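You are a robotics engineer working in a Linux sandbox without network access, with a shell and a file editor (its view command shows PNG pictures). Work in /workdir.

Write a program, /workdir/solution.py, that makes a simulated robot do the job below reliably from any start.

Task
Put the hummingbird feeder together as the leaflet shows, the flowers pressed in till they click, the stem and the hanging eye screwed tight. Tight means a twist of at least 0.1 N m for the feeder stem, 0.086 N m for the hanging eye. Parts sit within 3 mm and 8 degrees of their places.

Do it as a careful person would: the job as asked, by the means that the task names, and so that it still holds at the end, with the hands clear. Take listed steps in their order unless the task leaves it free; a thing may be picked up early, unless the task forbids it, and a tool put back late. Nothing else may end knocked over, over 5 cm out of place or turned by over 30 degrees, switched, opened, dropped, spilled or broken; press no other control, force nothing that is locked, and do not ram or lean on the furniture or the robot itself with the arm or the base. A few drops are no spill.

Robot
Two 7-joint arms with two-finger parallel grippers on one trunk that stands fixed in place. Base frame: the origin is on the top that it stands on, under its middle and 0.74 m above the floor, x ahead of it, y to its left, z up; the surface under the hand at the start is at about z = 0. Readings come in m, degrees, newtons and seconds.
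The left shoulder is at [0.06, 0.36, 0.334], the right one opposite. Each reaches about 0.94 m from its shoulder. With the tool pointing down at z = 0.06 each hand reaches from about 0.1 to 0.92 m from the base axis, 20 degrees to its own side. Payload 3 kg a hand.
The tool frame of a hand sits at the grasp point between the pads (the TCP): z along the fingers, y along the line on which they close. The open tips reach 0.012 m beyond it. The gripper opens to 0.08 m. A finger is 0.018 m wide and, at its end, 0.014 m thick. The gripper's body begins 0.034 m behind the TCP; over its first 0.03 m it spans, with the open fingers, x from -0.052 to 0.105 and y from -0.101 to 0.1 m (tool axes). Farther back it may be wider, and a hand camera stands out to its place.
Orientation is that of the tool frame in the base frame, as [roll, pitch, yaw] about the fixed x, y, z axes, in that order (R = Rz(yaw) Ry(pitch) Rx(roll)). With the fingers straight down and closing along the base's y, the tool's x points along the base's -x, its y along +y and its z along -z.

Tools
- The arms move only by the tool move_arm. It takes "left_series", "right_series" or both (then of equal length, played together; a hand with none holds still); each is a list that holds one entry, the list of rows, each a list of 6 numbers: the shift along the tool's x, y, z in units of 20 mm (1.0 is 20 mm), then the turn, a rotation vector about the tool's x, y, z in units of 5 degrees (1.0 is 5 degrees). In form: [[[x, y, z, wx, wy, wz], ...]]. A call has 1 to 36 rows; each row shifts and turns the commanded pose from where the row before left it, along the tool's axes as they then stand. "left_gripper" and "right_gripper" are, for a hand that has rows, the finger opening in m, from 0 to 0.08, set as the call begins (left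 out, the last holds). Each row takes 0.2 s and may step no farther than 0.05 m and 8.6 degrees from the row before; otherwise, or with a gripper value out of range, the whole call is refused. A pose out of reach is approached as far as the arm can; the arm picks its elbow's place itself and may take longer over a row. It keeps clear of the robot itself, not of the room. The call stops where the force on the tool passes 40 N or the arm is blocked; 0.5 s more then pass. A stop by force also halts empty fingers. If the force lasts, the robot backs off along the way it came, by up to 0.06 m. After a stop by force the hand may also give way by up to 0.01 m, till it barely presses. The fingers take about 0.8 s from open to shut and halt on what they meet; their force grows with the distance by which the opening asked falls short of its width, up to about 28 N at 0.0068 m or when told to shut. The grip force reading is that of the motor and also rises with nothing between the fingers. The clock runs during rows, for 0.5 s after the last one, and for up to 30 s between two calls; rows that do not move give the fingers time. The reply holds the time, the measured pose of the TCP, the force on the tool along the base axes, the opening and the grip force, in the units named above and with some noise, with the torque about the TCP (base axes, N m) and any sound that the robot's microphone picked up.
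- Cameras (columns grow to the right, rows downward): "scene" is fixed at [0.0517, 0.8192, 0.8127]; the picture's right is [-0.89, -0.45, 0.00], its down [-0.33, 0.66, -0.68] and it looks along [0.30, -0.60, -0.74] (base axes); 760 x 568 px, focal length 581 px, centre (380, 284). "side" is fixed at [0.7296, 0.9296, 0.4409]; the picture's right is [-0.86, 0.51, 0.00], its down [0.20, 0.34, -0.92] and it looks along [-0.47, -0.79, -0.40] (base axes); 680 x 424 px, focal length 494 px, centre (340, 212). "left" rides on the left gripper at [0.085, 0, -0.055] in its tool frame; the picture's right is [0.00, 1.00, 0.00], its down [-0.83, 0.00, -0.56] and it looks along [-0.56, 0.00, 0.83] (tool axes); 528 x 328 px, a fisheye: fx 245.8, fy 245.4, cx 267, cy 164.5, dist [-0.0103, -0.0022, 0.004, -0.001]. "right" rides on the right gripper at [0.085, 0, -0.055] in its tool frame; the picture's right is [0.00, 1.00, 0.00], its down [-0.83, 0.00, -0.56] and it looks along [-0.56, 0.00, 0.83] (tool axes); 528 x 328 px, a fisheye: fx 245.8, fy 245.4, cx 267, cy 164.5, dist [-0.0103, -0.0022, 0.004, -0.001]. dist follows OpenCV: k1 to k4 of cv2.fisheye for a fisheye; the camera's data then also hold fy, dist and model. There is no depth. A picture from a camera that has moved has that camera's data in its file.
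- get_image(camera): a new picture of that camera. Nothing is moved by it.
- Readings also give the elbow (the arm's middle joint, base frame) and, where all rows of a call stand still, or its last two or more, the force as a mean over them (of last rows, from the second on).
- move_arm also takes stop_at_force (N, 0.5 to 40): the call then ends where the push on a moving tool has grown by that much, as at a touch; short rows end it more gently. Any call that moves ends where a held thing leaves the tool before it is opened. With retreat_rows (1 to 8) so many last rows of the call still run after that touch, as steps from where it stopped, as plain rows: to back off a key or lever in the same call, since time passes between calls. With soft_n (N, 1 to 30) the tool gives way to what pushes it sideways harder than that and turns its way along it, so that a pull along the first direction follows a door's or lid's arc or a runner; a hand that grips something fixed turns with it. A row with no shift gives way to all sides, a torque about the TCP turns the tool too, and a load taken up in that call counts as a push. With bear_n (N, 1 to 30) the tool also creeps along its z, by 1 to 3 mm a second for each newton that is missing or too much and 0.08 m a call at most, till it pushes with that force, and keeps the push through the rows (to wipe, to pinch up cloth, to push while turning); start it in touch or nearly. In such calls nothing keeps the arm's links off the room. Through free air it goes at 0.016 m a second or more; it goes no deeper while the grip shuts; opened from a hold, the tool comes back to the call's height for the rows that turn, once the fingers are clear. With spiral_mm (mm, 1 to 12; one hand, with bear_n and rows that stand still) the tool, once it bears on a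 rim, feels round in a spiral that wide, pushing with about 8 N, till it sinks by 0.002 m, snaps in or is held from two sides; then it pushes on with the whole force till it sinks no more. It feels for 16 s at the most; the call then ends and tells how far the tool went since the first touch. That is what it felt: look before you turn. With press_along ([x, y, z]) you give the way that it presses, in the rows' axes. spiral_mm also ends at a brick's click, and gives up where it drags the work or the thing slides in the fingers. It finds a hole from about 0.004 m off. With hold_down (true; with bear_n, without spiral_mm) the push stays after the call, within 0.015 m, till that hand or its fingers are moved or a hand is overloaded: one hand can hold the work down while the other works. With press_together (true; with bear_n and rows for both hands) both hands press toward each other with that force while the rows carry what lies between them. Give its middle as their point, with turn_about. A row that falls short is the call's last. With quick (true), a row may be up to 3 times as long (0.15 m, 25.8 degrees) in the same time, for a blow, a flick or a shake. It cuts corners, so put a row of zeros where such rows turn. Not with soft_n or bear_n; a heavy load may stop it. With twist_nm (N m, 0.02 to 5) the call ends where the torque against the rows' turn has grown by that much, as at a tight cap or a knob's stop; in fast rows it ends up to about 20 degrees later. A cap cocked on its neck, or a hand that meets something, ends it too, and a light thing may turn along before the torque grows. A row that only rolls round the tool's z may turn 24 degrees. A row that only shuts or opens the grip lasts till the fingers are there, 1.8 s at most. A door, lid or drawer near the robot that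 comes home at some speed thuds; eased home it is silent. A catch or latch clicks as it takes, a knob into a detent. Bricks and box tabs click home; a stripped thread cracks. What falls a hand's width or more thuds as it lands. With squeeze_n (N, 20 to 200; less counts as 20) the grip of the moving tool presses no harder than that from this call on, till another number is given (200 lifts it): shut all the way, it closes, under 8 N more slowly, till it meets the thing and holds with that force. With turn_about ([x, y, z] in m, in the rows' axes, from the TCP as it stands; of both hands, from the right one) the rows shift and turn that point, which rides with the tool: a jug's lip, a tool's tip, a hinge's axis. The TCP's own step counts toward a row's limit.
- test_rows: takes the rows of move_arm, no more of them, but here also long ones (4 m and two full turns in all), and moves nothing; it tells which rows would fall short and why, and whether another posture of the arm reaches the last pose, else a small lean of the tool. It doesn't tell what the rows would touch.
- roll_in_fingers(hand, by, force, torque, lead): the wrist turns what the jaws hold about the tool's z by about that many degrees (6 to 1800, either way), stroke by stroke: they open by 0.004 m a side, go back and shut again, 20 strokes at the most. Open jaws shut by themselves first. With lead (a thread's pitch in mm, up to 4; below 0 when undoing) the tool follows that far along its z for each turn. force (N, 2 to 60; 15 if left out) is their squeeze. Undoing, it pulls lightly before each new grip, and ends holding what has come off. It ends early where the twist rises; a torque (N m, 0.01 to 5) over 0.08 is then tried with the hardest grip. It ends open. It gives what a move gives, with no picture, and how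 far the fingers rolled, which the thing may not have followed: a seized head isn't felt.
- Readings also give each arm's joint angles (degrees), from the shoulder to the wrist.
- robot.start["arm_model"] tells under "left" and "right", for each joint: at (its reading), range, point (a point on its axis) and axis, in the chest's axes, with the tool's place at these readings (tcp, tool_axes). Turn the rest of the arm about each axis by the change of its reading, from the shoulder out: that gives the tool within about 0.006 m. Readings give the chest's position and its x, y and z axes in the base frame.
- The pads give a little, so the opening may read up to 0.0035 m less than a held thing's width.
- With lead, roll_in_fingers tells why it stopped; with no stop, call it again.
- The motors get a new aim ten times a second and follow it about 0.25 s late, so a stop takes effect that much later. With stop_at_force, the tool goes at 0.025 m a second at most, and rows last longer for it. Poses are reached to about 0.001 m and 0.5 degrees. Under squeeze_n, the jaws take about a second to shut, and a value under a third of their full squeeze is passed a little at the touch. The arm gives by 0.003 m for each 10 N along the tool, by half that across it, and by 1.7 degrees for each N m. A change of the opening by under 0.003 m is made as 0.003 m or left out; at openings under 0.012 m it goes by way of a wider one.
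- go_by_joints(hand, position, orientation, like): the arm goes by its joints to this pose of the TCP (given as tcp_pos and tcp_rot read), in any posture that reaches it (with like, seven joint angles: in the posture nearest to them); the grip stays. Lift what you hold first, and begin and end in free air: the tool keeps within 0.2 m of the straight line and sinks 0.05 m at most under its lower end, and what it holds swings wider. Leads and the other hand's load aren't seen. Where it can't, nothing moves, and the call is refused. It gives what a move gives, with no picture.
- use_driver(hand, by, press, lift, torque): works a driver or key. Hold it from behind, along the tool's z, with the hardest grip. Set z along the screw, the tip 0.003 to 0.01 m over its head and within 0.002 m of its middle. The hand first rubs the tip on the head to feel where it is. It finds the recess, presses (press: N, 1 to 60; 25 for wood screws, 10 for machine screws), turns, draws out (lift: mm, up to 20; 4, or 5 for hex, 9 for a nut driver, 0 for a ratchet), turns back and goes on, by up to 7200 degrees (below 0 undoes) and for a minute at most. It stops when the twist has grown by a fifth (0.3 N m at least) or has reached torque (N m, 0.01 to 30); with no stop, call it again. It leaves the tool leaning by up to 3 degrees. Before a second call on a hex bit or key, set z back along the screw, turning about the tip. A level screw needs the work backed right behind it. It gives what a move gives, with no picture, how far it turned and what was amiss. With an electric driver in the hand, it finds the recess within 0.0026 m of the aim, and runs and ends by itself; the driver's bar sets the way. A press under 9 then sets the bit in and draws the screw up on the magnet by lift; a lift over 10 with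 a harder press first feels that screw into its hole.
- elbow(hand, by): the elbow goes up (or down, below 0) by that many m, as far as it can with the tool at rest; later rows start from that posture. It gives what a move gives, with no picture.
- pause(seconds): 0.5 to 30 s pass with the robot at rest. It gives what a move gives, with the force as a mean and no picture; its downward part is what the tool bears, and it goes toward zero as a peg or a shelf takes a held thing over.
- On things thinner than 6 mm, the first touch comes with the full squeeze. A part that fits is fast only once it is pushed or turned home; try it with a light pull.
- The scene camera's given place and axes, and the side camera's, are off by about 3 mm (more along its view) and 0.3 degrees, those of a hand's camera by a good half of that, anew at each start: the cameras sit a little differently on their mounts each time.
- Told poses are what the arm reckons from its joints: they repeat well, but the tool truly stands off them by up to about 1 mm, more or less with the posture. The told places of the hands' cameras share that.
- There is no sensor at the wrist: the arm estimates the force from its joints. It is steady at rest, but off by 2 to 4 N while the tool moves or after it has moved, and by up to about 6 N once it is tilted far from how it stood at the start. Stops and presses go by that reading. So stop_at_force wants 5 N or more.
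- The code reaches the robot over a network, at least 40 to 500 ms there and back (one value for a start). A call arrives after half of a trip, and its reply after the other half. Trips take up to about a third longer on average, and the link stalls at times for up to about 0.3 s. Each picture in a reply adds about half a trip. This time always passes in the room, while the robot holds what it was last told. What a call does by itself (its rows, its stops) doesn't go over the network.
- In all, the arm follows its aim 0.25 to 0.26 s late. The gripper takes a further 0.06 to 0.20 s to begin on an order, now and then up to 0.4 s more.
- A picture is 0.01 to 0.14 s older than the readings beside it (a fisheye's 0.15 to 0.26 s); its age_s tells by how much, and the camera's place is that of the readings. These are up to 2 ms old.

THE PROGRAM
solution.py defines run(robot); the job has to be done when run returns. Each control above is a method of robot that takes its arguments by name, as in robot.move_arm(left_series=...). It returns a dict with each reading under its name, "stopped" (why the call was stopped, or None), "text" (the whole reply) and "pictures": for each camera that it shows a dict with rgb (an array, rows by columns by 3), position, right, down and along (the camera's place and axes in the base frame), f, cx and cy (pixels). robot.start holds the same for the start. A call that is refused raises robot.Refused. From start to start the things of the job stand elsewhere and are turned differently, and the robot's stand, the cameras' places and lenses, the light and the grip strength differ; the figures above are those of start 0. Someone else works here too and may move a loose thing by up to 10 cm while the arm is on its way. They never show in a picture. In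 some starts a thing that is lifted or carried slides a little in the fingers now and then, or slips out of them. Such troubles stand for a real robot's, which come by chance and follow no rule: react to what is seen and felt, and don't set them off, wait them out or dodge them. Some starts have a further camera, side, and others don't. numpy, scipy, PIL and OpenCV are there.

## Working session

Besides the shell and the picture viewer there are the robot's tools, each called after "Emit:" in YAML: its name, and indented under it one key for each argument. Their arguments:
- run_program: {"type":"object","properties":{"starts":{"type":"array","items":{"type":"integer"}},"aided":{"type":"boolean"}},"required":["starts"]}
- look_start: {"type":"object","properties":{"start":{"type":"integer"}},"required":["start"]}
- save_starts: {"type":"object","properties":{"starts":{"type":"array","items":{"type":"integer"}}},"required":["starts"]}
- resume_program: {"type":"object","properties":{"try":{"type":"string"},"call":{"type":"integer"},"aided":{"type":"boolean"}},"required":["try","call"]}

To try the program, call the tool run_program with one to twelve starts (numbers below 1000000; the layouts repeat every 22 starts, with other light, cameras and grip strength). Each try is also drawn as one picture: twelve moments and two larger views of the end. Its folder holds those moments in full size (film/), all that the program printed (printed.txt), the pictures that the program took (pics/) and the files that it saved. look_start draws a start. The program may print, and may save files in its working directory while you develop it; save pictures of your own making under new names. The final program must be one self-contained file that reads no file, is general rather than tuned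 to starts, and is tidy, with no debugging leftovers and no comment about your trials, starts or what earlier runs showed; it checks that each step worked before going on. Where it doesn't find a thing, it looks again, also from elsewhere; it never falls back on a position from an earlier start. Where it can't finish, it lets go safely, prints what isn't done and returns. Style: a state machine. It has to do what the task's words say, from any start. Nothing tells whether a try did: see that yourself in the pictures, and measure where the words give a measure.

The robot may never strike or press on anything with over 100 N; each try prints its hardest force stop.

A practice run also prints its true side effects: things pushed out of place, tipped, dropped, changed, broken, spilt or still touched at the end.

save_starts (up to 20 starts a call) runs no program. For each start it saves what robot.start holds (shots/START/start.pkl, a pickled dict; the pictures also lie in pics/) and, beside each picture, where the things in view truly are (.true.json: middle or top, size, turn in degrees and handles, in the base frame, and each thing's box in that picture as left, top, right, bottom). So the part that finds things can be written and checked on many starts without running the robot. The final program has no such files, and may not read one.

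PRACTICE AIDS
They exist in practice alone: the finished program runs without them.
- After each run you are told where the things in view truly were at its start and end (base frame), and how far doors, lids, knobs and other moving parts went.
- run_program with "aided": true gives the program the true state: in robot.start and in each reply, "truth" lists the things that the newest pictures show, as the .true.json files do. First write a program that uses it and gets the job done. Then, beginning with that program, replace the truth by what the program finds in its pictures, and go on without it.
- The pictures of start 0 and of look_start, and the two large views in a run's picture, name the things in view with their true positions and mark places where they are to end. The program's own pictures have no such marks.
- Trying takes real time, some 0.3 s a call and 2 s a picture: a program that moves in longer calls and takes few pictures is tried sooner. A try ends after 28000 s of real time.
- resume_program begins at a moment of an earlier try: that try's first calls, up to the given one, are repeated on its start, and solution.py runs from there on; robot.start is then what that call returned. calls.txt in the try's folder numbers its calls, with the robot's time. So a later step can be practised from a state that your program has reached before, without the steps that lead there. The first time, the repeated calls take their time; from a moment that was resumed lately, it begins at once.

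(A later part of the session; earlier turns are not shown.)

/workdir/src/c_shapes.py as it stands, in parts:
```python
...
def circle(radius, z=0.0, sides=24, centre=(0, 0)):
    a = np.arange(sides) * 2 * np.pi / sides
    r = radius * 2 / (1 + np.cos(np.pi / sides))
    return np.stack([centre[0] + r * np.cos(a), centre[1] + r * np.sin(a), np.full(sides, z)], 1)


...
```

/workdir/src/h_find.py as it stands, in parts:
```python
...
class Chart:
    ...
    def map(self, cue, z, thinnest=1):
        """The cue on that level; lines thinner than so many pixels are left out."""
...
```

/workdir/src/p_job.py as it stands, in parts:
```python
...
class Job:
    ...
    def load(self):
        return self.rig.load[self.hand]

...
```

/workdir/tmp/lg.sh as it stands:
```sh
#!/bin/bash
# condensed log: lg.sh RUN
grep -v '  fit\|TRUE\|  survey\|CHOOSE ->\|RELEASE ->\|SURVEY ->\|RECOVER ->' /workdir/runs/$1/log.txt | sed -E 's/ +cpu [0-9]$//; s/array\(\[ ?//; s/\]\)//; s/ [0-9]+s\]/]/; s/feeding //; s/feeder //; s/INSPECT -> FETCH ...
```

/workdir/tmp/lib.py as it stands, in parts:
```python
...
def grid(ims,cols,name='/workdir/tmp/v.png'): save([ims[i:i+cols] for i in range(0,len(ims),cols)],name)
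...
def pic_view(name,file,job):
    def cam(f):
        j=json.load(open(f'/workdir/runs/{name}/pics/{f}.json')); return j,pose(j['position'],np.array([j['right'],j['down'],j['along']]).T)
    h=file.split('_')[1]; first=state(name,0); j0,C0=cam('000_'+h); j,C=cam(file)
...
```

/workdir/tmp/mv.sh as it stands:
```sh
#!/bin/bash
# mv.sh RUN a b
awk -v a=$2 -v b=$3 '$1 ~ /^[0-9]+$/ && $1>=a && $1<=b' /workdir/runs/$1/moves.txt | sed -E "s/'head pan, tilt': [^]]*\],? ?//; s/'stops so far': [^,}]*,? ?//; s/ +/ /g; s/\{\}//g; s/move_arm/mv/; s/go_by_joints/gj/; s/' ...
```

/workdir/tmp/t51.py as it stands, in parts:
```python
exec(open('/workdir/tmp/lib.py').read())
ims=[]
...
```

Emit:
run_program:
  starts: [111,112,113,114,116,127,130,131]

```text
start 111: the program ran to its end; ended at 1805 s after 1153 calls; force stops 0; side effects: none; picture: runs/033_start111/film.png
truly, at the start (base frame, m): feeder basin middle [0.219, 0.169, 0.032], turned 160.0 degrees; feeder cover middle [0.262, 0.422, 0.011], turned -103.0 degrees; perch middle [0.136, -0.143, 0.009], turned 68.0 degrees; perch middle [0.415, 0.073, 0.009], turned -25.0 degrees; perch middle [0.529, -0.064, 0.009], turned -34.0 degrees; perch middle [0.474, -0.225, 0.009], turned -43.0 degrees; rain guard middle [0.46, 0.408, 0.024], turned -94.0 degrees; bead middle [0.63, 0.6, 0.009], turned -91.0 degrees; ant moat middle [0.261, 0.612, 0.015], turned 23.0 degrees; feeding flower middle [0.477, 0.18, 0.012], turned 70.0 degrees; feeding flower middle [0.332, 0.002, 0.012], turned 172.0 degrees; feeding flower middle [0.167, -0.036, 0.012], turned -15.0 degrees; feeding flower middle [0.188, -0.291, 0.012], turned -136.0 degrees; feeder stem middle [0.408, -0.118, 0.081], turned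 -90.0 degrees; hanging eye middle [0.452, 0.529, 0.012], turned -127.0 degrees; leaflet middle [0.667, 0.103, 0.133], turned -93.0 degrees
truly, at the end (base frame, m): feeder basin middle [0.223, 0.196, 0.032], turned 160.0 degrees; feeder cover middle [0.223, 0.196, 0.045], turned -110.0 degrees; perch middle [0.321, 0.161, 0.028], turned -20.0 degrees; perch middle [0.188, 0.099, 0.028], turned -110.0 degrees; perch middle [0.126, 0.232, 0.028], turned 160.0 degrees; perch middle [0.259, 0.294, 0.028], turned 70.0 degrees; rain guard middle [0.223, 0.197, 0.126], turned -144.0 degrees; bead middle [0.223, 0.196, 0.159], turned 149.0 degrees; ant moat middle [0.223, 0.196, 0.183], turned -10.0 degrees; feeding flower middle [0.241, 0.246, 0.044], turned 81.0 degrees; feeding flower middle [0.205, 0.146, 0.044], turned 102.0 degrees; feeding flower middle [0.273, 0.178, 0.044], turned -11.0 degrees; feeding flower middle [0.173, 0.214, 0.044], turned -151.0 degrees; feeder stem middle [0.223, 0.196, 0.131], turned 164.0 degrees; hanging eye middle [0.223, 0.196, 0.218], turned 143.0 degrees
seated 14 t 1805 cpu 119 ['333 inspect: the feeding flower cannot be made out', '1017 screw: the hand has no room to turn the hanging eye', '1065 screw: the hand has no room to turn the hanging eye'] 3

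start 112: the program ran to its end; ended at 1092 s after 813 calls; force stops 0; side effects: none; picture: runs/033_start112/film.png
truly, at the start (base frame, m): feeder basin middle [0.347, 0.003, 0.032], turned -99.0 degrees; feeder cover middle [0.131, 0.155, 0.011], turned -86.0 degrees; perch middle [0.338, -0.213, 0.026], turned -90.0 degrees; perch middle [0.335, -0.499, 0.009], turned -25.0 degrees; perch middle [0.506, -0.23, 0.009], turned 101.0 degrees; perch middle [0.511, -0.135, 0.009], turned -99.0 degrees; rain guard middle [0.363, 0.229, 0.024], turned -61.0 degrees; bead middle [0.343, 0.372, 0.009], turned -159.0 degrees; ant moat middle [0.363, 0.49, 0.015], turned -167.0 degrees; feeding flower middle [0.192, -0.121, 0.012], turned 140.0 degrees; feeding flower middle [0.477, -0.321, 0.012], turned 42.0 degrees; feeding flower middle [0.235, -0.476, 0.012], turned 117.0 degrees; feeding flower middle [0.171, -0.212, 0.012], turned -86.0 degrees; feeder stem middle [0.408, -0.268, 0.081], turned -90.0 degrees; hanging eye middle [0.478, 0.404, 0.012], turned 70.0 degrees; leaflet middle [0.682, 0.052, 0.133], turned -90.0 degrees
truly, at the end (base frame, m): feeder basin middle [0.356, 0.008, 0.032], turned -106.0 degrees; feeder cover middle [0.356, 0.008, 0.045], turned -106.0 degrees; perch middle [0.327, -0.091, 0.028], turned -106.0 degrees; perch middle [0.455, -0.021, 0.028], turned -16.0 degrees; perch middle [0.385, 0.108, 0.028], turned 74.0 degrees; perch middle [0.256, 0.037, 0.028], turned 164.0 degrees; rain guard middle [0.356, 0.008, 0.126], turned -29.0 degrees; bead middle [0.356, 0.009, 0.159], turned 98.0 degrees; ant moat middle [0.356, 0.009, 0.183], turned -114.0 degrees; feeding flower middle [0.341, -0.043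, 0.044], turned -176.0 degrees; feeding flower middle [0.371, 0.059, 0.044], turned 84.0 degrees; feeding flower middle [0.407, -0.007, 0.044], turned -167.0 degrees; feeding flower middle [0.305, 0.023, 0.044], turned -124.0 degrees; feeder stem middle [0.356, 0.008, 0.131], turned 107.0 degrees; hanging eye middle [0.356, 0.008, 0.218], turned 180.0 degrees
seated 14 t 1092 cpu 88 [] 0

start 113: the program ran to its end; ended at 1362 s after 909 calls; force stops 0; side effects: none; picture: runs/033_start113/film.png
truly, at the start (base frame, m): feeder basin middle [0.329, 0.118, 0.032], turned 5.0 degrees; feeder cover middle [0.312, 0.381, 0.011], turned -158.0 degrees; perch middle [0.498, 0.114, 0.009], turned 7.0 degrees; perch middle [0.316, -0.401, 0.009], turned -80.0 degrees; perch middle [0.118, -0.16, 0.009], turned -86.0 degrees; perch middle [0.402, -0.345, 0.014], turned 152.0 degrees; rain guard middle [0.557, 0.44, 0.024], turned -86.0 degrees; bead middle [0.303, 0.633, 0.009], turned -153.0 degrees; ant moat middle [0.409, 0.634, 0.015], turned 91.0 degrees; feeding flower middle [0.466, -0.039, 0.014], turned 21.0 degrees; feeding flower middle [0.342, -0.325, 0.012], turned -81.0 degrees; feeding flower middle [0.472, -0.109, 0.012], turned 159.0 degrees; feeding flower middle [0.232, -0.256, 0.012], turned -46.0 degrees; feeder stem middle [0.425, -0.115, 0.081], turned -91.0 degrees; hanging eye middle [0.505, 0.563, 0.012], turned -30.0 degrees; leaflet middle [0.674, 0.11, 0.133], turned -90.0 degrees
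truly, at the end (base frame, m): feeder basin middle [0.344, 0.137, 0.032], turned 5.0 degrees; feeder cover middle [0.344, 0.136, 0.045], turned -175.0 degrees; perch middle [0.354, 0.034, 0.028], turned -85.0 degrees; perch middle [0.336, 0.24, 0.028], turned 95.0 degrees; perch middle [0.241, 0.128, 0.028], turned -175.0 degrees; perch middle [0.448, 0.146, 0.028], turned 5.0 degrees; rain guard middle [0.345, 0.137, 0.126], turned 147.0 degrees; bead middle [0.345, 0.137, 0.159], turned 128.0 degrees; ant moat middle [0.344, 0.137, 0.183], turned 9.0 degrees; feeding flower middle [0.397, 0.141, 0.044], turned -104.0 degrees; feeding flower middle [0.291, 0.132, 0.044], turned 15.0 degrees; feeding flower middle [0.34, 0.189, 0.044], turned 85.0 degrees; feeding flower middle [0.348, 0.084, 0.044], turned -76.0 degrees; feeder stem middle [0.344, 0.137, 0.131], turned 17.0 degrees; hanging eye middle [0.344, 0.137, 0.218], turned -157.0 degrees
seated 14 t 1362 cpu 104 [] 0

start 114: the program ran to its end; ended at 1435 s after 976 calls; force stops 0; side effects: none; picture: runs/033_start114/film.png
truly, at the start (base frame, m): feeder basin middle [0.34, 0.201, 0.032], turned -91.0 degrees; feeder cover middle [0.114, 0.521, 0.011], turned -167.0 degrees; perch middle [0.515, -0.002, 0.009], turned 67.0 degrees; perch middle [0.376, -0.284, 0.009], turned 108.0 degrees; perch middle [0.542, -0.219, 0.009], turned -48.0 degrees; perch middle [0.192, -0.082, 0.009], turned 88.0 degrees; rain guard middle [0.404, 0.436, 0.024], turned -15.0 degrees; bead middle [0.177, 0.648, 0.009], turned -60.0 degrees; ant moat middle [0.351, 0.674, 0.015], turned 59.0 degrees; feeding flower middle [0.195, -0.19, 0.012], turned -155.0 degrees; feeding flower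 middle [0.296, 0.054, 0.012], turned -153.0 degrees; feeding flower middle [0.413, 0.057, 0.012], turned -141.0 degrees; feeding flower middle [0.483, -0.111, 0.012], turned -125.0 degrees; feeder stem middle [0.408, -0.068, 0.081], turned -90.0 degrees; hanging eye middle [0.484, 0.57, 0.012], turned -27.0 degrees; leaflet middle [0.675, 0.182, 0.133], turned -92.0 degrees
truly, at the end (base frame, m): feeder basin middle [0.342, 0.206, 0.032], turned -91.0 degrees; feeder cover middle [0.342, 0.206, 0.045], turned 89.0 degrees; perch middle [0.341, 0.103, 0.028], turned -91.0 degrees; perch middle [0.25, 0.372, 0.009], turned 96.0 degrees; perch middle [0.239, 0.207, 0.028], turned 179.0 degrees; perch middle [0.446, 0.205, 0.028], turned -1.0 degrees; rain guard middle [0.342, 0.206, 0.126], turned -27.0 degrees; bead middle [0.343, 0.206, 0.159], turned -158.0 degrees; ant moat middle [0.343, 0.206, 0.183], turned -28.0 degrees; feeding flower middle [0.344, 0.259, 0.044], turned -100.0 degrees; feeding flower middle [0.395, 0.205, 0.044], turned 169.0 degrees; feeding flower middle [0.341, 0.153, 0.044], turned -180.0 degrees; feeding flower middle [0.29, 0.207, 0.044], turned -73.0 degrees; feeder stem middle [0.342, 0.206, 0.131], turned -2.0 degrees; hanging eye middle [0.342, 0.206, 0.218], turned 19.0 degrees; short herb box middle [0.407, -0.887, 0.086], turned -90.0 degrees
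seated 14 t 1434 cpu 105 ['287 inspect: the feeding flower cannot be made out', '743 align: the hanging eye has left the fingers'] 2

start 116: the program ran to its end; ended at 1229 s after 921 calls; force stops 1, the hardest at 40 N; side effects: none; picture: runs/033_start116/film.png
truly, at the start (base frame, m): feeder basin middle [0.292, 0.135, 0.032], turned 106.0 degrees; feeder cover middle [0.475, 0.651, 0.011], turned 29.0 degrees; perch middle [0.491, 0.127, 0.009], turned 127.0 degrees; perch middle [0.528, -0.177, 0.009], turned -3.0 degrees; perch middle [0.097, -0.208, 0.009], turned 57.0 degrees; perch middle [0.369, -0.29, 0.025], turned 78.0 degrees; rain guard middle [0.385, 0.403, 0.024], turned -69.0 degrees; bead middle [0.689, 0.419, 0.009], turned 174.0 degrees; ant moat middle [0.21, 0.561, 0.015], turned 123.0 degrees; feeding flower middle [0.177, -0.191, 0.012], turned 57.0 degrees; feeding flower middle [0.212, -0.077, 0.012], turned 99.0 degrees; feeding flower middle [0.166, -0.074, 0.012], turned 86.0 degrees; feeding flower middle [0.217, -0.117, 0.012], turned -42.0 degrees; feeder stem middle [0.408, -0.118, 0.081], turned -90.0 degrees; hanging eye middle [0.493, 0.273, 0.012], turned 70.0 degrees; leaflet middle [0.657, 0.072, 0.133], turned -87.0 degrees
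truly, at the end (base frame, m): feeder basin middle [0.298, 0.152, 0.032], turned 106.0 degrees; feeder cover middle [0.298, 0.153, 0.045], turned -75.0 degrees; perch middle [0.398, 0.181, 0.028], turned 16.0 degrees; perch middle [0.327, 0.053, 0.028], turned -74.0 degrees; perch middle [0.199, 0.124, 0.028], turned -164.0 degrees; perch middle [0.269, 0.252, 0.028], turned 106.0 degrees; rain guard middle [0.298, 0.153, 0.126], turned -122.0 degrees; ant moat middle [0.298, 0.153, 0.183], turned 23.0 degrees; feeding flower middle [0.284, 0.204, 0.044], turned 51.0 degrees; feeding flower middle [0.349, 0.167, 0.044], turned -92.0 degrees; feeding flower middle [0.311, 0.102, 0.044], turned 74.0 degrees; feeding flower middle [0.246, 0.139, 0.044], turned -94.0 degrees; feeder stem middle [0.298, 0.152, 0.131], turned 35.0 degrees; hanging eye middle [0.298, 0.152, 0.218], turned -167.0 degrees
seated 14 t 1229 cpu 113 ['584 inspect: the rain guard cannot be made out'] 1

start 127: the program ran to its end; ended at 1672 s after 941 calls; force stops 5, the hardest at 40 N; side effects: none; picture: runs/033_start127/film.png
truly, at the start (base frame, m): feeder basin middle [0.342, 0.072, 0.032], turned -91.0 degrees; feeder cover middle [0.365, 0.3, 0.011], turned -173.0 degrees; perch middle [0.492, -0.195, 0.009], turned -88.0 degrees; perch middle [0.35, -0.438, 0.009], turned -73.0 degrees; perch middle [0.477, -0.026, 0.009], turned 160.0 degrees; perch middle [0.338, -0.317, 0.026], turned -90.0 degrees; rain guard middle [0.596, 0.379, 0.024], turned 82.0 degrees; bead middle [0.258, 0.594, 0.009], turned 122.0 degrees; ant moat middle [0.354, 0.438, 0.015], turned 15.0 degrees; feeding flower middle [0.452, -0.244, 0.012], turned 93.0 degrees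; feeding flower middle [0.232, -0.372, 0.012], turned -136.0 degrees; feeding flower middle [0.2, -0.049, 0.012], turned -62.0 degrees; feeding flower middle [0.214, -0.128, 0.012], turned -39.0 degrees; feeder stem middle [0.408, -0.168, 0.081], turned -90.0 degrees; hanging eye middle [0.282, 0.497, 0.012], turned -121.0 degrees; leaflet middle [0.654, 0.032, 0.133], turned -94.0 degrees
truly, at the end (base frame, m): feeder basin middle [0.355, 0.055, 0.032], turned -91.0 degrees; feeder cover middle [0.355, 0.055, 0.045], turned 179.0 degrees; perch middle [0.353, -0.049, 0.028], turned -91.0 degrees; perch middle [0.356, 0.158, 0.028], turned 89.0 degrees; perch middle [0.251, 0.057, 0.028], turned 179.0 degrees; perch middle [0.458, 0.053, 0.028], turned -1.0 degrees; rain guard middle [0.354, 0.054, 0.126], turned -50.0 degrees; bead middle [0.355, 0.055, 0.159], turned 34.0 degrees; ant moat middle [0.355, 0.055, 0.183], turned -40.0 degrees; feeding flower middle [0.355, 0.108, 0.044], turned 131.0 degrees; feeding flower middle [0.302, 0.056, 0.044], turned -172.0 degrees; feeding flower middle [0.408, 0.054, 0.044], turned -54.0 degrees; feeding flower middle [0.354, 0.002, 0.044], turned -63.0 degrees; feeder stem middle [0.355, 0.055, 0.131], turned 7.0 degrees; hanging eye middle [0.355, 0.055, 0.218], turned -163.0 degrees
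seated 14 t 1672 cpu 101 [] 0

start 130: the program ran to its end; ended at 1103 s after 694 calls; force stops 0; side effects: none; picture: runs/033_start130/film.png
truly, at the start (base frame, m): feeder basin middle [0.17, 0.174, 0.032], turned 84.0 degrees; feeder cover middle [0.335, 0.43, 0.011], turned -3.0 degrees; perch middle [0.18, -0.158, 0.009], turned -134.0 degrees; perch middle [0.362, -0.083, 0.026], turned -90.0 degrees; perch middle [0.512, 0.001, 0.009], turned -62.0 degrees; perch middle [0.135, -0.222, 0.009], turned 55.0 degrees; rain guard middle [0.446, 0.196, 0.024], turned 14.0 degrees; bead middle [0.499, 0.498, 0.009], turned -133.0 degrees; ant moat middle [0.452, 0.602, 0.015], turned -139.0 degrees; feeding flower middle [0.294, -0.303, 0.012], turned 54.0 degrees; feeding flower middle [0.427, 0.048, 0.012], turned -53.0 degrees; feeding flower middle [0.176, -0.004, 0.012], turned 37.0 degrees; feeding flower middle [0.474, -0.131, 0.012], turned 156.0 degrees; feeder stem middle [0.432, -0.07, 0.081], turned -90.0 degrees; hanging eye middle [0.469, 0.722, 0.012], turned -33.0 degrees; leaflet middle [0.661, 0.137, 0.133], turned -94.0 degrees
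truly, at the end (base frame, m): feeder basin middle [0.17, 0.174, 0.032], turned 84.0 degrees; feeder cover middle [0.335, 0.43, 0.011], turned -3.0 degrees; perch middle [0.16, 0.071, 0.028], turned -96.0 degrees; perch middle [0.273, 0.164, 0.028], turned -5.0 degrees; perch middle [0.2, -0.13, 0.009], turned -81.0 degrees; perch middle [0.135, -0.222, 0.009], turned 55.0 degrees; rain guard middle [0.446, 0.196, 0.024], turned 14.0 degrees; bead middle [0.499, 0.498, 0.009], turned -133.0 degrees; ant moat middle [0.452, 0.602, 0.015], turned -139.0 degrees; feeding flower middle [0.346, -0.345, 0.012], turned 54.0 degrees; feeding flower middle [0.427, 0.048, 0.012], turned -53.0 degrees; feeding flower middle [0.176, -0.004, 0.012], turned 37.0 degrees; feeding flower middle [0.474, -0.131, 0.012], turned 156.0 degrees; feeder stem middle [0.261, 0.716, 0.075], turned 25.0 degrees; hanging eye middle [0.469, 0.722, 0.012], turned -33.0 degrees; short herb box middle [0.407, -0.887, 0.086], turned -90.0 degrees
Not done: 2 x perch
Not done: 1 x feeder cover
Not done: 4 x feeding flower
Not done: 1 x feeder stem
Not done: 1 x rain guard
Not done: 1 x bead
Not done: 1 x ant moat
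Not done: 1 x hanging eye
The last setback: None
seated 2 t 1103 cpu 186 [] 0

start 131: the program ran to its end; ended at 1677 s after 1176 calls; force stops 6, the hardest at 40 N; side effects: none; picture: runs/033_start131/film.png
truly, at the start (base frame, m): feeder basin middle [0.369, 0.215, 0.032], turned 159.0 degrees; feeder cover middle [0.22, 0.468, 0.011], turned -104.0 degrees; perch middle [0.464, -0.314, 0.009], turned 35.0 degrees; perch middle [0.185, -0.057, 0.009], turned 172.0 degrees; perch middle [0.117, -0.184, 0.009], turned 98.0 degrees; perch middle [0.146, 0.084, 0.009], turned -11.0 degrees; rain guard middle [0.594, 0.571, 0.024], turned -7.0 degrees; bead middle [0.353, 0.445, 0.009], turned -156.0 degrees; ant moat middle [0.119, 0.642, 0.015], turned -126.0 degrees; feeding flower middle [0.175, 0.195, 0.012], turned 94.0 degrees; feeding flower middle [0.504, -0.009, 0.012], turned 172.0 degrees; feeding flower middle [0.413, 0.068, 0.012], turned 179.0 degrees; feeding flower middle [0.299, -0.304, 0.012], turned -55.0 degrees; feeder stem middle [0.443, -0.068, 0.081], turned -90.0 degrees; hanging eye middle [0.327, 0.618, 0.012], turned -110.0 degrees; leaflet middle [0.676, 0.204, 0.133], turned -91.0 degrees
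truly, at the end (base frame, m): feeder basin middle [0.383, 0.257, 0.032], turned 159.0 degrees; feeder cover middle [0.384, 0.257, 0.045], turned -111.0 degrees; perch middle [0.42, 0.354, 0.028], turned 69.0 degrees; perch middle [0.346, 0.16, 0.028], turned -111.0 degrees; perch middle [0.286, 0.294, 0.028], turned 159.0 degrees; perch middle [0.48, 0.22, 0.028], turned -21.0 degrees; rain guard middle [0.383, 0.257, 0.126], turned -97.0 degrees; bead middle [0.383, 0.257, 0.159], turned 121.0 degrees; ant moat middle [0.384, 0.257, 0.183], turned 144.0 degrees; feeding flower middle [0.364, 0.208, 0.044], turned -19.0 degrees; feeding flower middle [0.403, 0.307, 0.044], turned -121.0 degrees; feeding flower middle [0.433, 0.238, 0.044], turned -90.0 degrees; feeding flower middle [0.334, 0.276, 0.044], turned -32.0 degrees; feeder stem middle [0.383, 0.257, 0.131], turned 101.0 degrees; hanging eye middle [0.383, 0.257, 0.218], turned -162.0 degrees; short herb box middle [0.407, -0.887, 0.086], turned -90.0 degrees
seated 14 t 1677 cpu 125 ['154 fetch: the perch has left the fingers', '500 insert: the feeding flower does not go into its place', '961 hand_over: the hanging eye has left the fingers'] 3
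```

```bash
cd /workdir
python tmp/chk.py 033; tmp/lg.sh 033_start114; echo; tmp/lg.sh 033_start130
```

```text
033_start111 {'snap': 4} extra screws 0 tests 39 insert calls [7]
033_start112 {'snap': 4} extra screws 0 tests 0 insert calls [3]
033_start113 {'snap': 4} extra screws 0 tests 0 insert calls [4, 27]
033_start114 {'snap': 4, 'thud': 1} extra screws 0 tests 0 insert calls []
033_start116 {'snap': 4} extra screws 0 tests 0 insert calls []
033_start127 {'snap': 4} extra screws 0 tests 0 insert calls [84, 3]
033_start130 {} extra screws 0 tests 0 insert calls []
033_start131 {'snap': 4} extra screws 0 tests 0 insert calls [186, 22]
[32] I(perch, 0.52, -0. , 0.01, tilt 36) [43] FETCH -> PUT_DOWN left [49] PUT_DOWN -> INSPECT [56] I(perch, 0.51, 0.14, 0.01, tilt 35) [66] Fleft [78] A [79] In [85] ok
[92] I(perch, 0.19, -0.08, 0.01, tilt 35) [106] Fright [118] A [119] In [125] ok
[133] I(perch, 0.54, -0.22, 0.01, tilt 35) [142] Fright [154] A [155] In [161] ok
[169] I(perch, 0.38, -0.29, 0.01, tilt 36) [182] Fleft [196] A [197] In [203] ok
[212] I(cover, 0.11, 0.52, 0.01, tilt 0) [221] Fleft [234] A [235] In [241] ok
[248] I(flower, 0.3 , 0.05, 0.01, tilt 0) [257] Fright [270] A [272] In [278] ok
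[287] INSPECT SETBACK the flower cannot be made out  [322] I(flower, 0.41, 0.06, 0.01, tilt 0) [331] Fright [342] A [344] In [350] ok
[359] I(flower, 0.48, -0.11, 0.01, tilt 0) [369] Fright [381] A [383] In [389] ok
[399] INSPECT -> CHOOSE (hanging eye, 0.49, 0.57, 0.01, tilt 92) [407] I(flower, 0.2 , -0.19, 0.01, tilt 0) [416] Fleft [430] A [432] In [438] ok
[448] I(stem, 0.41, -0.07, 0.05, tilt 0) [461] Fleft [476] A [477] INSERT -> START_THREAD [486] START_THREAD -> RELEASE [557] SCREW -> TIGHTEN [584] TIGHTEN -> CHECK_SCREW [590] CHECK_SCREW -> CHOOSE [597] I(rain guard, 0.43, 0.34, 0.04, tilt 0) [608] Fleft [621] A [622] In [628] ok
[636] INSPECT -> CHOOSE (ant moat, 0.35, 0.68, 0.01, tilt 0) [642] I(bead, 0.18, 0.65, 0.01, tilt 0) [651] Fleft [664] A [665] In [671] ok
[680] I(ant moat, 0.35, 0.68, 0.01, tilt 0) [689] Fleft [701] A [702] In [708] ok
[715] I(hanging eye, 0.49, 0.57, 0.01, tilt 90) [724] FETCH -> HAND_OVER left [741] HAND_OVER -> ALIGN [743] ALIGN SETBACK the hanging eye has left the fingers  [777] I(hanging eye, 0.54, 0.1 , 0.01, tilt 95) [786] FETCH -> PUT_DOWN right [792] PUT_DOWN -> INSPECT [798] I(hanging eye, 0.5 , -0.13, 0.01, tilt 113) [811] FETCH -> HAND_OVER left [828] HAND_OVER -> ALIGN [842] A [843] INSERT -> START_THREAD [852] START_THREAD -> RELEASE [943] SCREW -> TIGHTEN [969] TIGHTEN -> CHECK_SCREW [974] CHECK_SCREW -> CHOOSE [976] FINISH -> DONE 

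[32] I(perch, 0.36, -0.08, 0.03, tilt 3) [46] Fleft [62] A [63] In [69] ok
[79] I(perch, 0.18, -0.16, 0.01, tilt 36) [92] FETCH -> PUT_DOWN right [98] PUT_DOWN -> INSPECT [108] I(perch, 0.2 , -0.12, 0.01, tilt 35) [118] Fleft [119] REFUSED go_by_joints was refused: it found no way there; nothing moved left [ 15.9 -0.9 50.5 123.9 61.3  [120] REFUSED go_by_joints was refused: it found no way there; nothing moved left [ 11.6 -11.8 45.8 109.1 41.5 [136] A [137] In [143] ok
[155] I(perch, 0.51, 0. , 0.01, tilt 35) [168] FETCH -> PUT_DOWN left [175] PUT_DOWN -> INSPECT [181] I(perch, 0.35, 0.09, 0.01, tilt 35) [194] FETCH -> PUT_DOWN right [200] PUT_DOWN -> INSPECT [206] I(perch, 0.26, 0.09, 0.01, tilt 36) [219] FETCH -> PUT_DOWN left [225] PUT_DOWN -> INSPECT [231] I(perch, 0.2 , -0.13, 0.01, tilt 35) [240] FETCH -> PUT_DOWN left [246] PUT_DOWN -> INSPECT [252] I(perch, 0.2 , -0.18, 0.01, tilt 35) [261] FETCH -> PUT_DOWN left [268] PUT_DOWN -> INSPECT [274] I(perch, 0.56, -0.24, 0.01, tilt 35) [283] FETCH -> PUT_DOWN left [291] PUT_DOWN -> INSPECT [298] I(perch, 0.5 , 0.06, 0.01, tilt 34) [307] FETCH -> PUT_DOWN left [313] PUT_DOWN -> INSPECT [319] I(perch, 0.5 , 0.36, 0.01, tilt 36) [328] FETCH -> PUT_DOWN left cpu 12 [334] PUT_DOWN -> INSPECT [343] I(perch, 0.32, 0.27, 0.01, tilt 36) [352] FETCH -> PUT_DOWN right [359] PUT_DOWN -> INSPECT [365] I(perch, 0.26, 0.27, 0.01, tilt 35) [374] FETCH -> PUT_DOWN right [381] PUT_DOWN -> INSPECT [390] I(perch, 0.26, 0.33, 0.01, tilt 36) [400] FETCH -> PUT_DOWN right [407] PUT_DOWN -> INSPECT [414] I(perch, 0.5 , -0. , 0.01, tilt 36) [421] FETCH -> PUT_DOWN right [428] PUT_DOWN -> INSPECT [435] I(perch, 0.56, -0.16, 0.01, tilt 35) [448] FETCH -> PUT_DOWN left [454] PUT_DOWN -> INSPECT [460] I(perch, 0.44, -0.34, 0.01, tilt 36) [469] FETCH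 -> PUT_DOWN left [475] PUT_DOWN -> INSPECT [481] I(perch, 0.56, -0.3 , 0.01, tilt 35) [490] FETCH -> PUT_DOWN left [496] PUT_DOWN -> INSPECT [502] I(perch, 0.5 , -0.33, 0.01, tilt 36) [515] FETCH -> PUT_DOWN right [521] PUT_DOWN -> INSPECT [527] I(perch, 0.5 , -0.19, 0.01, tilt 36) [536] FETCH -> PUT_DOWN right [542] PUT_DOWN -> INSPECT [548] I(perch, 0.5 , -0.24, 0.01, tilt 36) [557] FETCH -> PUT_DOWN right [563] PUT_DOWN -> INSPECT [569] I(perch, 0.38, -0.31, 0.01, tilt 36) [582] FETCH -> PUT_DOWN left cpu 10 [589] PUT_DOWN -> INSPECT [597] I(perch, 0.2 , -0.27, 0.01, tilt 36) [607] FETCH -> PUT_DOWN left [614] PUT_DOWN -> INSPECT [622] I(perch, 0.23, -0.34, 0.01, tilt 35) [632] FETCH -> PUT_DOWN left [639] PUT_DOWN -> INSPECT [647] I(perch, 0.2 , -0.13, 0.01, tilt 36) [647] FETCH -> MAKE_ROOM left [647] MAKE_ROOM -> CHOOSE [654] I(perch, 0.13, -0.22, 0.01, tilt 35) [654] FETCH -> MAKE_ROOM left [654] MAKE_ROOM -> CHOOSE [660] I(perch, 0.2 , -0.13, 0.01, tilt 36) [660] FETCH -> MAKE_ROOM left [660] MAKE_ROOM -> INSPECT [668] I(stem, 0.43, -0.07, 0.05, tilt 0) [677] FETCH -> PUT_DOWN left [684] PUT_DOWN -> INSPECT [691] INSPECT -> CHOOSE (stem, 0.26, 0.71, 0.04, tilt 0) [692] FINISH -> DONE 
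```

View /workdir/runs/033_start114/film.png

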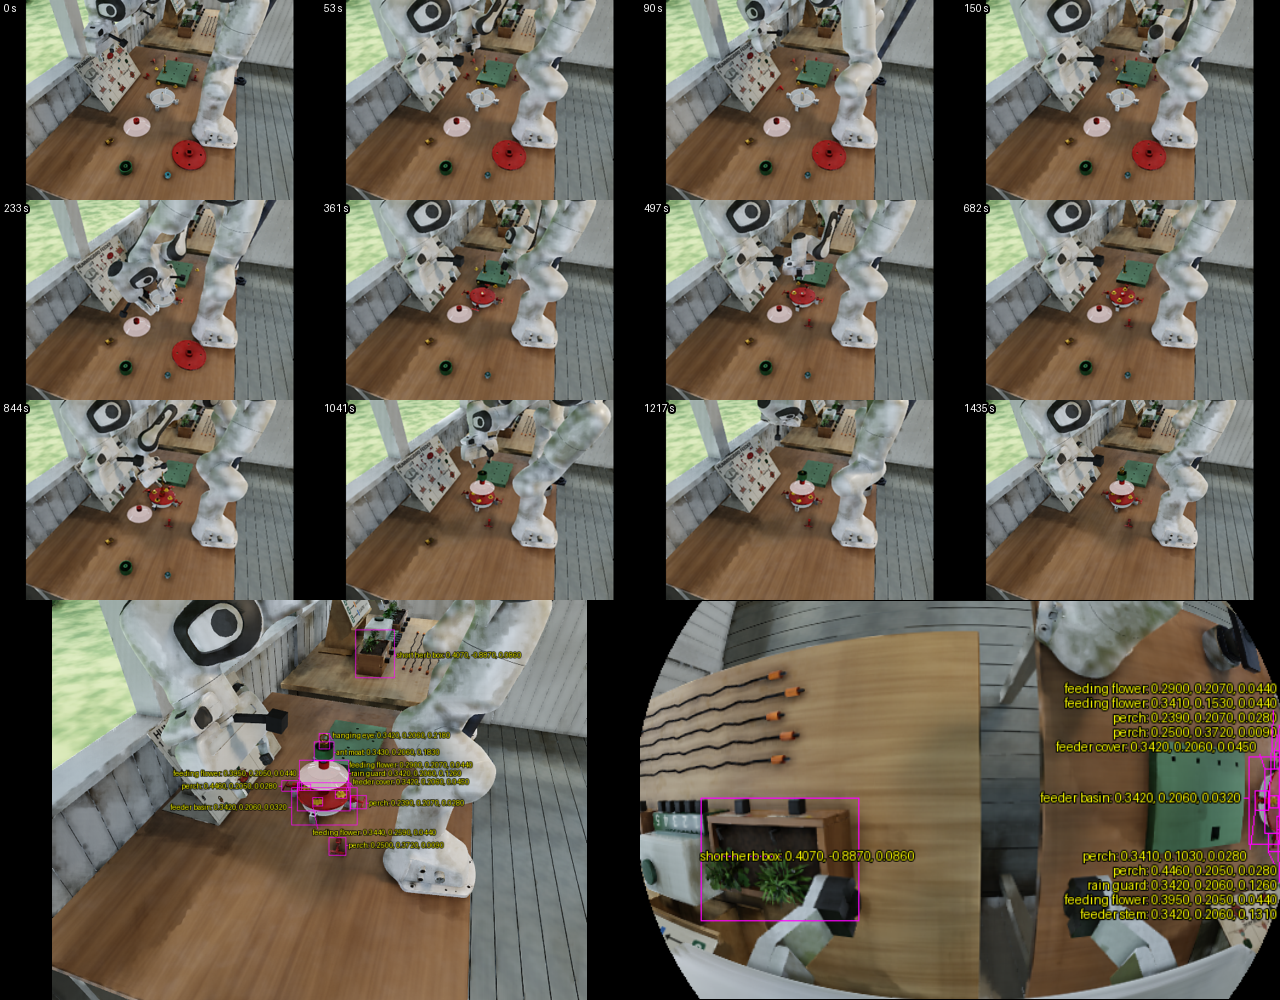

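```bash
cd /workdir; grep -n thud runs/033_start114/moves.txt | cut -c1-60; awk '$1>=238 && $1<=345' runs/033_start114/calls.txt | grep -i "get_image" | cut -c1-70 | tr '\n' ';'; ls runs/033_start114/pics | head -5; ls runs/033_start114/pics | wc -l; ls runs/033_start114/film
```

```text
772:743 go_by_joints right {} [437.   98.6 340.1] F [ 0.9  0
240 357.8 s get_image;241 358.1 s get_image;245 365.3 s get_image;248 369.1 s get_image;251 377.6 s get_image;257 385.3 s get_image;264 398.0 s get_image;265 398.4 s get_image;268 402.1 s get_image;269 402.4 s get_image;277 411.1 s get_image;278 411.4 s get_image;283 420.4 s get_image;287 426.8 s get_image;297 445.4 s get_image;300 449.1 s get_image;303 453.1 s get_image;306 457.4 s get_image;310 463.5 s get_image;313 467.3 s get_image;316 472.2 s get_image;319 484.4 s get_image;322 487.7 s get_image;325 495.2 s get_image;331 502.7 s get_image;336 513.1 s get_image;337 513.4 s get_image;340 517.2 s get_image;341 517.5 s get_image;000_left.json
000_left.png
000_right.json
000_right.png
000_scene.json
444
00_0s.png
01_53s.png
02_90s.png
03_150s.png
04_233s.png
05_361s.png
06_497s.png
07_682s.png
08_844s.png
09_1041s.png
10_1217s.png
11_1435s.png
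```

```bash
cd /workdir; export OMP_NUM_THREADS=1 OPENBLAS_NUM_THREADS=1; ls runs/033_start114/pics | grep png | sed -n '50,80p' | tr '\n' ' '; cat runs/033_start114/pics/060_*.json | head -c 600; echo; cat > tmp/t52.py <<'E'
# t52.py RUN a b x y z [half]: crops round a point from all pictures of calls a..b
exec(open('/workdir/tmp/lib.py').read())
import re,os
name,a,b=sys.argv[1],int(sys.argv[2]),int(sys.argv[3]); p=np.array(list(map(float,sys.argv[4:7]))); R=float(sys.argv[7]) if len(sys.argv)>7 else 0.18
calls=[int(l.split()[0]) for l in open(f'/workdir/runs/{name}/calls.txt') if 'get_image' in l]
pics=[f for f in sorted(glob.glob(f'/workdir/runs/{name}/pics/*.png')) if not os.path.basename(f).startswith('000')]
ims=[]
for k,f in zip(calls,pics):
    if not a<=k<=b: continue
    J=json.load(open(f[:-4]+'.json')); im=np.array(Image.open(f).convert('RGB'))
    d=p-np.array(J['position']); c=np.array([d@J['right'],d@J['down'],d@J['along']]); r=np.hypot(*c[:2]); th=np.arctan2(r,c[2])
    u,v=J['cx']+J['f']*th*c[0]/r, J['cy']+J['f']*th*c[1]/r
    if not(-20<u<548 and -20<v<348): continue
    half=min(J['f']*np.arctan(R/np.linalg.norm(d)),200); S=240; s=S/2/half
    o=cv2.warpAffine(im,np.array([[s,0,S/2-s*u],[0,s,S/2-s*v]]),(S,S),flags=cv2.INTER_CUBIC)
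    cv2.circle(o,(S//2,S//2),6,(0,255,0),1); cv2.putText(o,f'{k} {f[-9:-4]}',(2,12),0,0.45,(255,255,255),1); ims.append(o)
grid(ims,5); print(len(calls),len(pics),len(ims))
E
python tmp/t52.py 033_start114 236 326 0.344 0.309 0.03 0.16
```

```text
191_left.png 197_right.png 200_right.png 208_left.png 215_left.png 224_left.png 225_right.png 228_left.png 229_right.png 236_left.png 237_right.png 244_left.png 247_left.png 251_left.png 257_left.png 265_left.png 266_right.png 269_left.png 270_right.png 277_left.png 278_right.png 283_right.png 286_right.png 289_right.png 296_right.png 303_right.png 304_left.png 308_right.png 309_left.png 317_right.png 318_left.png 
218 218 24cat: 'runs/033_start114/pics/060_*.json': No such file or directory
```

View /workdir/tmp/v.png

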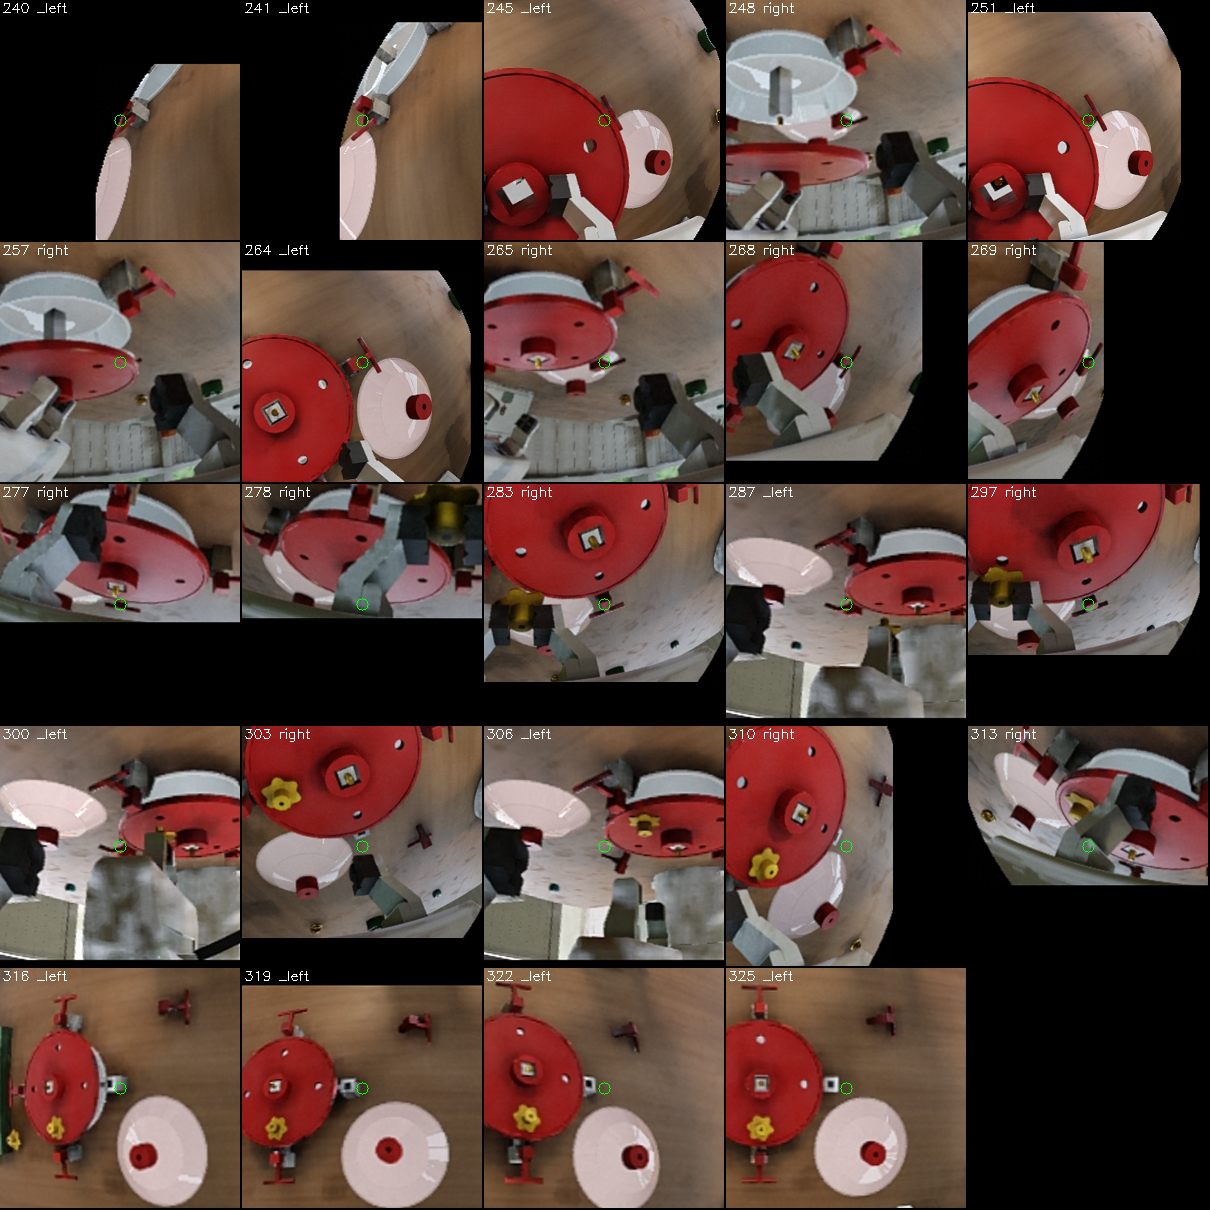

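```bash
cd /workdir; tmp/mv.sh 033_start114 266 280 230; sed -n '/^\[26[0-9] /,/^\[279/p' runs/033_start114/log.txt | cut -c1-190 | head -14; grep -A22 "^272 " runs/033_start114/texts.txt | cut -c1-160 | grep -i "right_tcp_rot\|left_tcp"
```

```text
266 mv right  [393.4 199.3 75.3] F [ 0.5 -1.2 1.1] M [0.04 0.11 0.04] gap 12.7 38.5 
267 pause {seconds: 0.5} 
270 mv right  [393.4 199.2 70. ] F [ 0.6 -1.4 0.4] M [ 0.06 0.01 -0.01] gap 12.7 38.0 
271 mv right {stop_at_force: 10} [393.7 199.9 60.3] F [0. 0.1 0.2] M [ 0.1 0.05 -0.01] gap 12.7 37.9 stopped in row 1 (right hand): the force on the tool changed by as muc {heard: snap, stopped in row 1 (right hand): "the force on
272 mv right  [393. 199.8 60.6] F [ 0.6 -0.2 0.6] M [ 0.04 0.09 -0.07] gap 12.7 37.8 
273 mv right {right_gripper: 0.0217} [393. 199.8 60.6] F [-0.6 0.1 0.5] M [ 0. 0.09 -0.04] gap 21.7 0.0 
274 mv right  [393.4 198.9 105.4] F [ 0.5 -1.4 -0.8] M [0.06 0.08 0.02] gap 21.7 0.1 
275 mv right {right_gripper: 0.08} [393.8 199.3 125.3] F [0.5 0.3 0. ] M [-0.09 0.15 0.04] gap 79.7 0.1 
276 pause {seconds: 0.5} 
279 gj left  [534.5 83.8 237.8] F [ 0.4 -2.4 0.7] M [ 0.3 -0.07 -0.04] gap 80.0 0.0 
280 gj left  [347.2 580.3 370.7] F [ 0.4 -1.3 0.6] M [ 0.02 0.04 -0.17] gap 80.0 0.0 
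[265 398s]   fit | FLOWER d[-0.21 -0.   -0.11] r[ 0.05 -0.05 -1.27] sup[0.8  0.47] n[49 21]
[265 398s]   fit | FLOWER d[-0.09  0.19 -0.25] r[ 0.53 -0.14 -1.27] sup[0.8 0.5] n[49 23]
[265 398s]   fit | FLOWER d[0.36 1.06 6.96] r[ 0.34 -0.11 -1.13] sup[0.75 0.39] n[45 23]
[265 398s]   fit | FLOWER d[-0.39 -0.34 -3.78] r[ 0.87 -0.3  -1.32] sup[0.85 0.52] n[52 23]
[265 398s]   fit | FLOWER d[-1.84 -3.63 -0.97] r[-3.92  2.09 -2.16] sup[0.69 0.52] n[38 29]
[265 398s]   fit | FLOWER d[-1.22 -2.1  -0.58] r[ 0.73 -0.17 -1.48] sup[0.8  0.42] n[48 23]
[265 398s]   fit | FLOWER d[-0.29 -0.3  -0.58] r[ 9.99 -5.18 -1.35] sup[0.79 0.47] n[48 21]
[265 398s]   fit | FLOWER d[-1.77 -3.47  1.66] r[-6.36  3.32 -1.73] sup[0.67 0.47] n[39 30]
[265 398s]   fit | FLOWER d[-1.04 -1.76  2.1 ] r[ 0.58 -0.18 -1.02] sup[0.77 0.39] n[46 23]
[265 398s]   fit | FLOWER d[-0.13  0.06  2.09] r[ 9.86 -5.05 -1.23] sup[0.75 0.39] n[46 21]
[265 398s]   fit | FLOWER d[-0.87 -1.46 -0.54] r[-4.29  2.18 -1.54] sup[0.71 0.54] n[39 27]
[265 398s]   fit | FLOWER d[-0.09  0.19 -0.25] r[ 0.53 -0.14 -1.27] sup[0.8 0.5] n[49 23]
[265 398s]   fit | FLOWER d[ 0.79  1.92 -0.21] r[ 9.59 -4.98 -1.1 ] sup[0.79 0.5 ] n[49 22]
[265 398s]   fit | FLOWER d[-0.74 -1.23  2.09] r[-5.8   3.15 -1.76] sup[0.71 0.46] n[41 25]
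left_tcp_pos: [0.5341, 0.0827, 0.1474]
left_tcp_rot: [179.8, 16.8, -40.0]
right_tcp_rot: [179.9, 0.0, -115.9]
```

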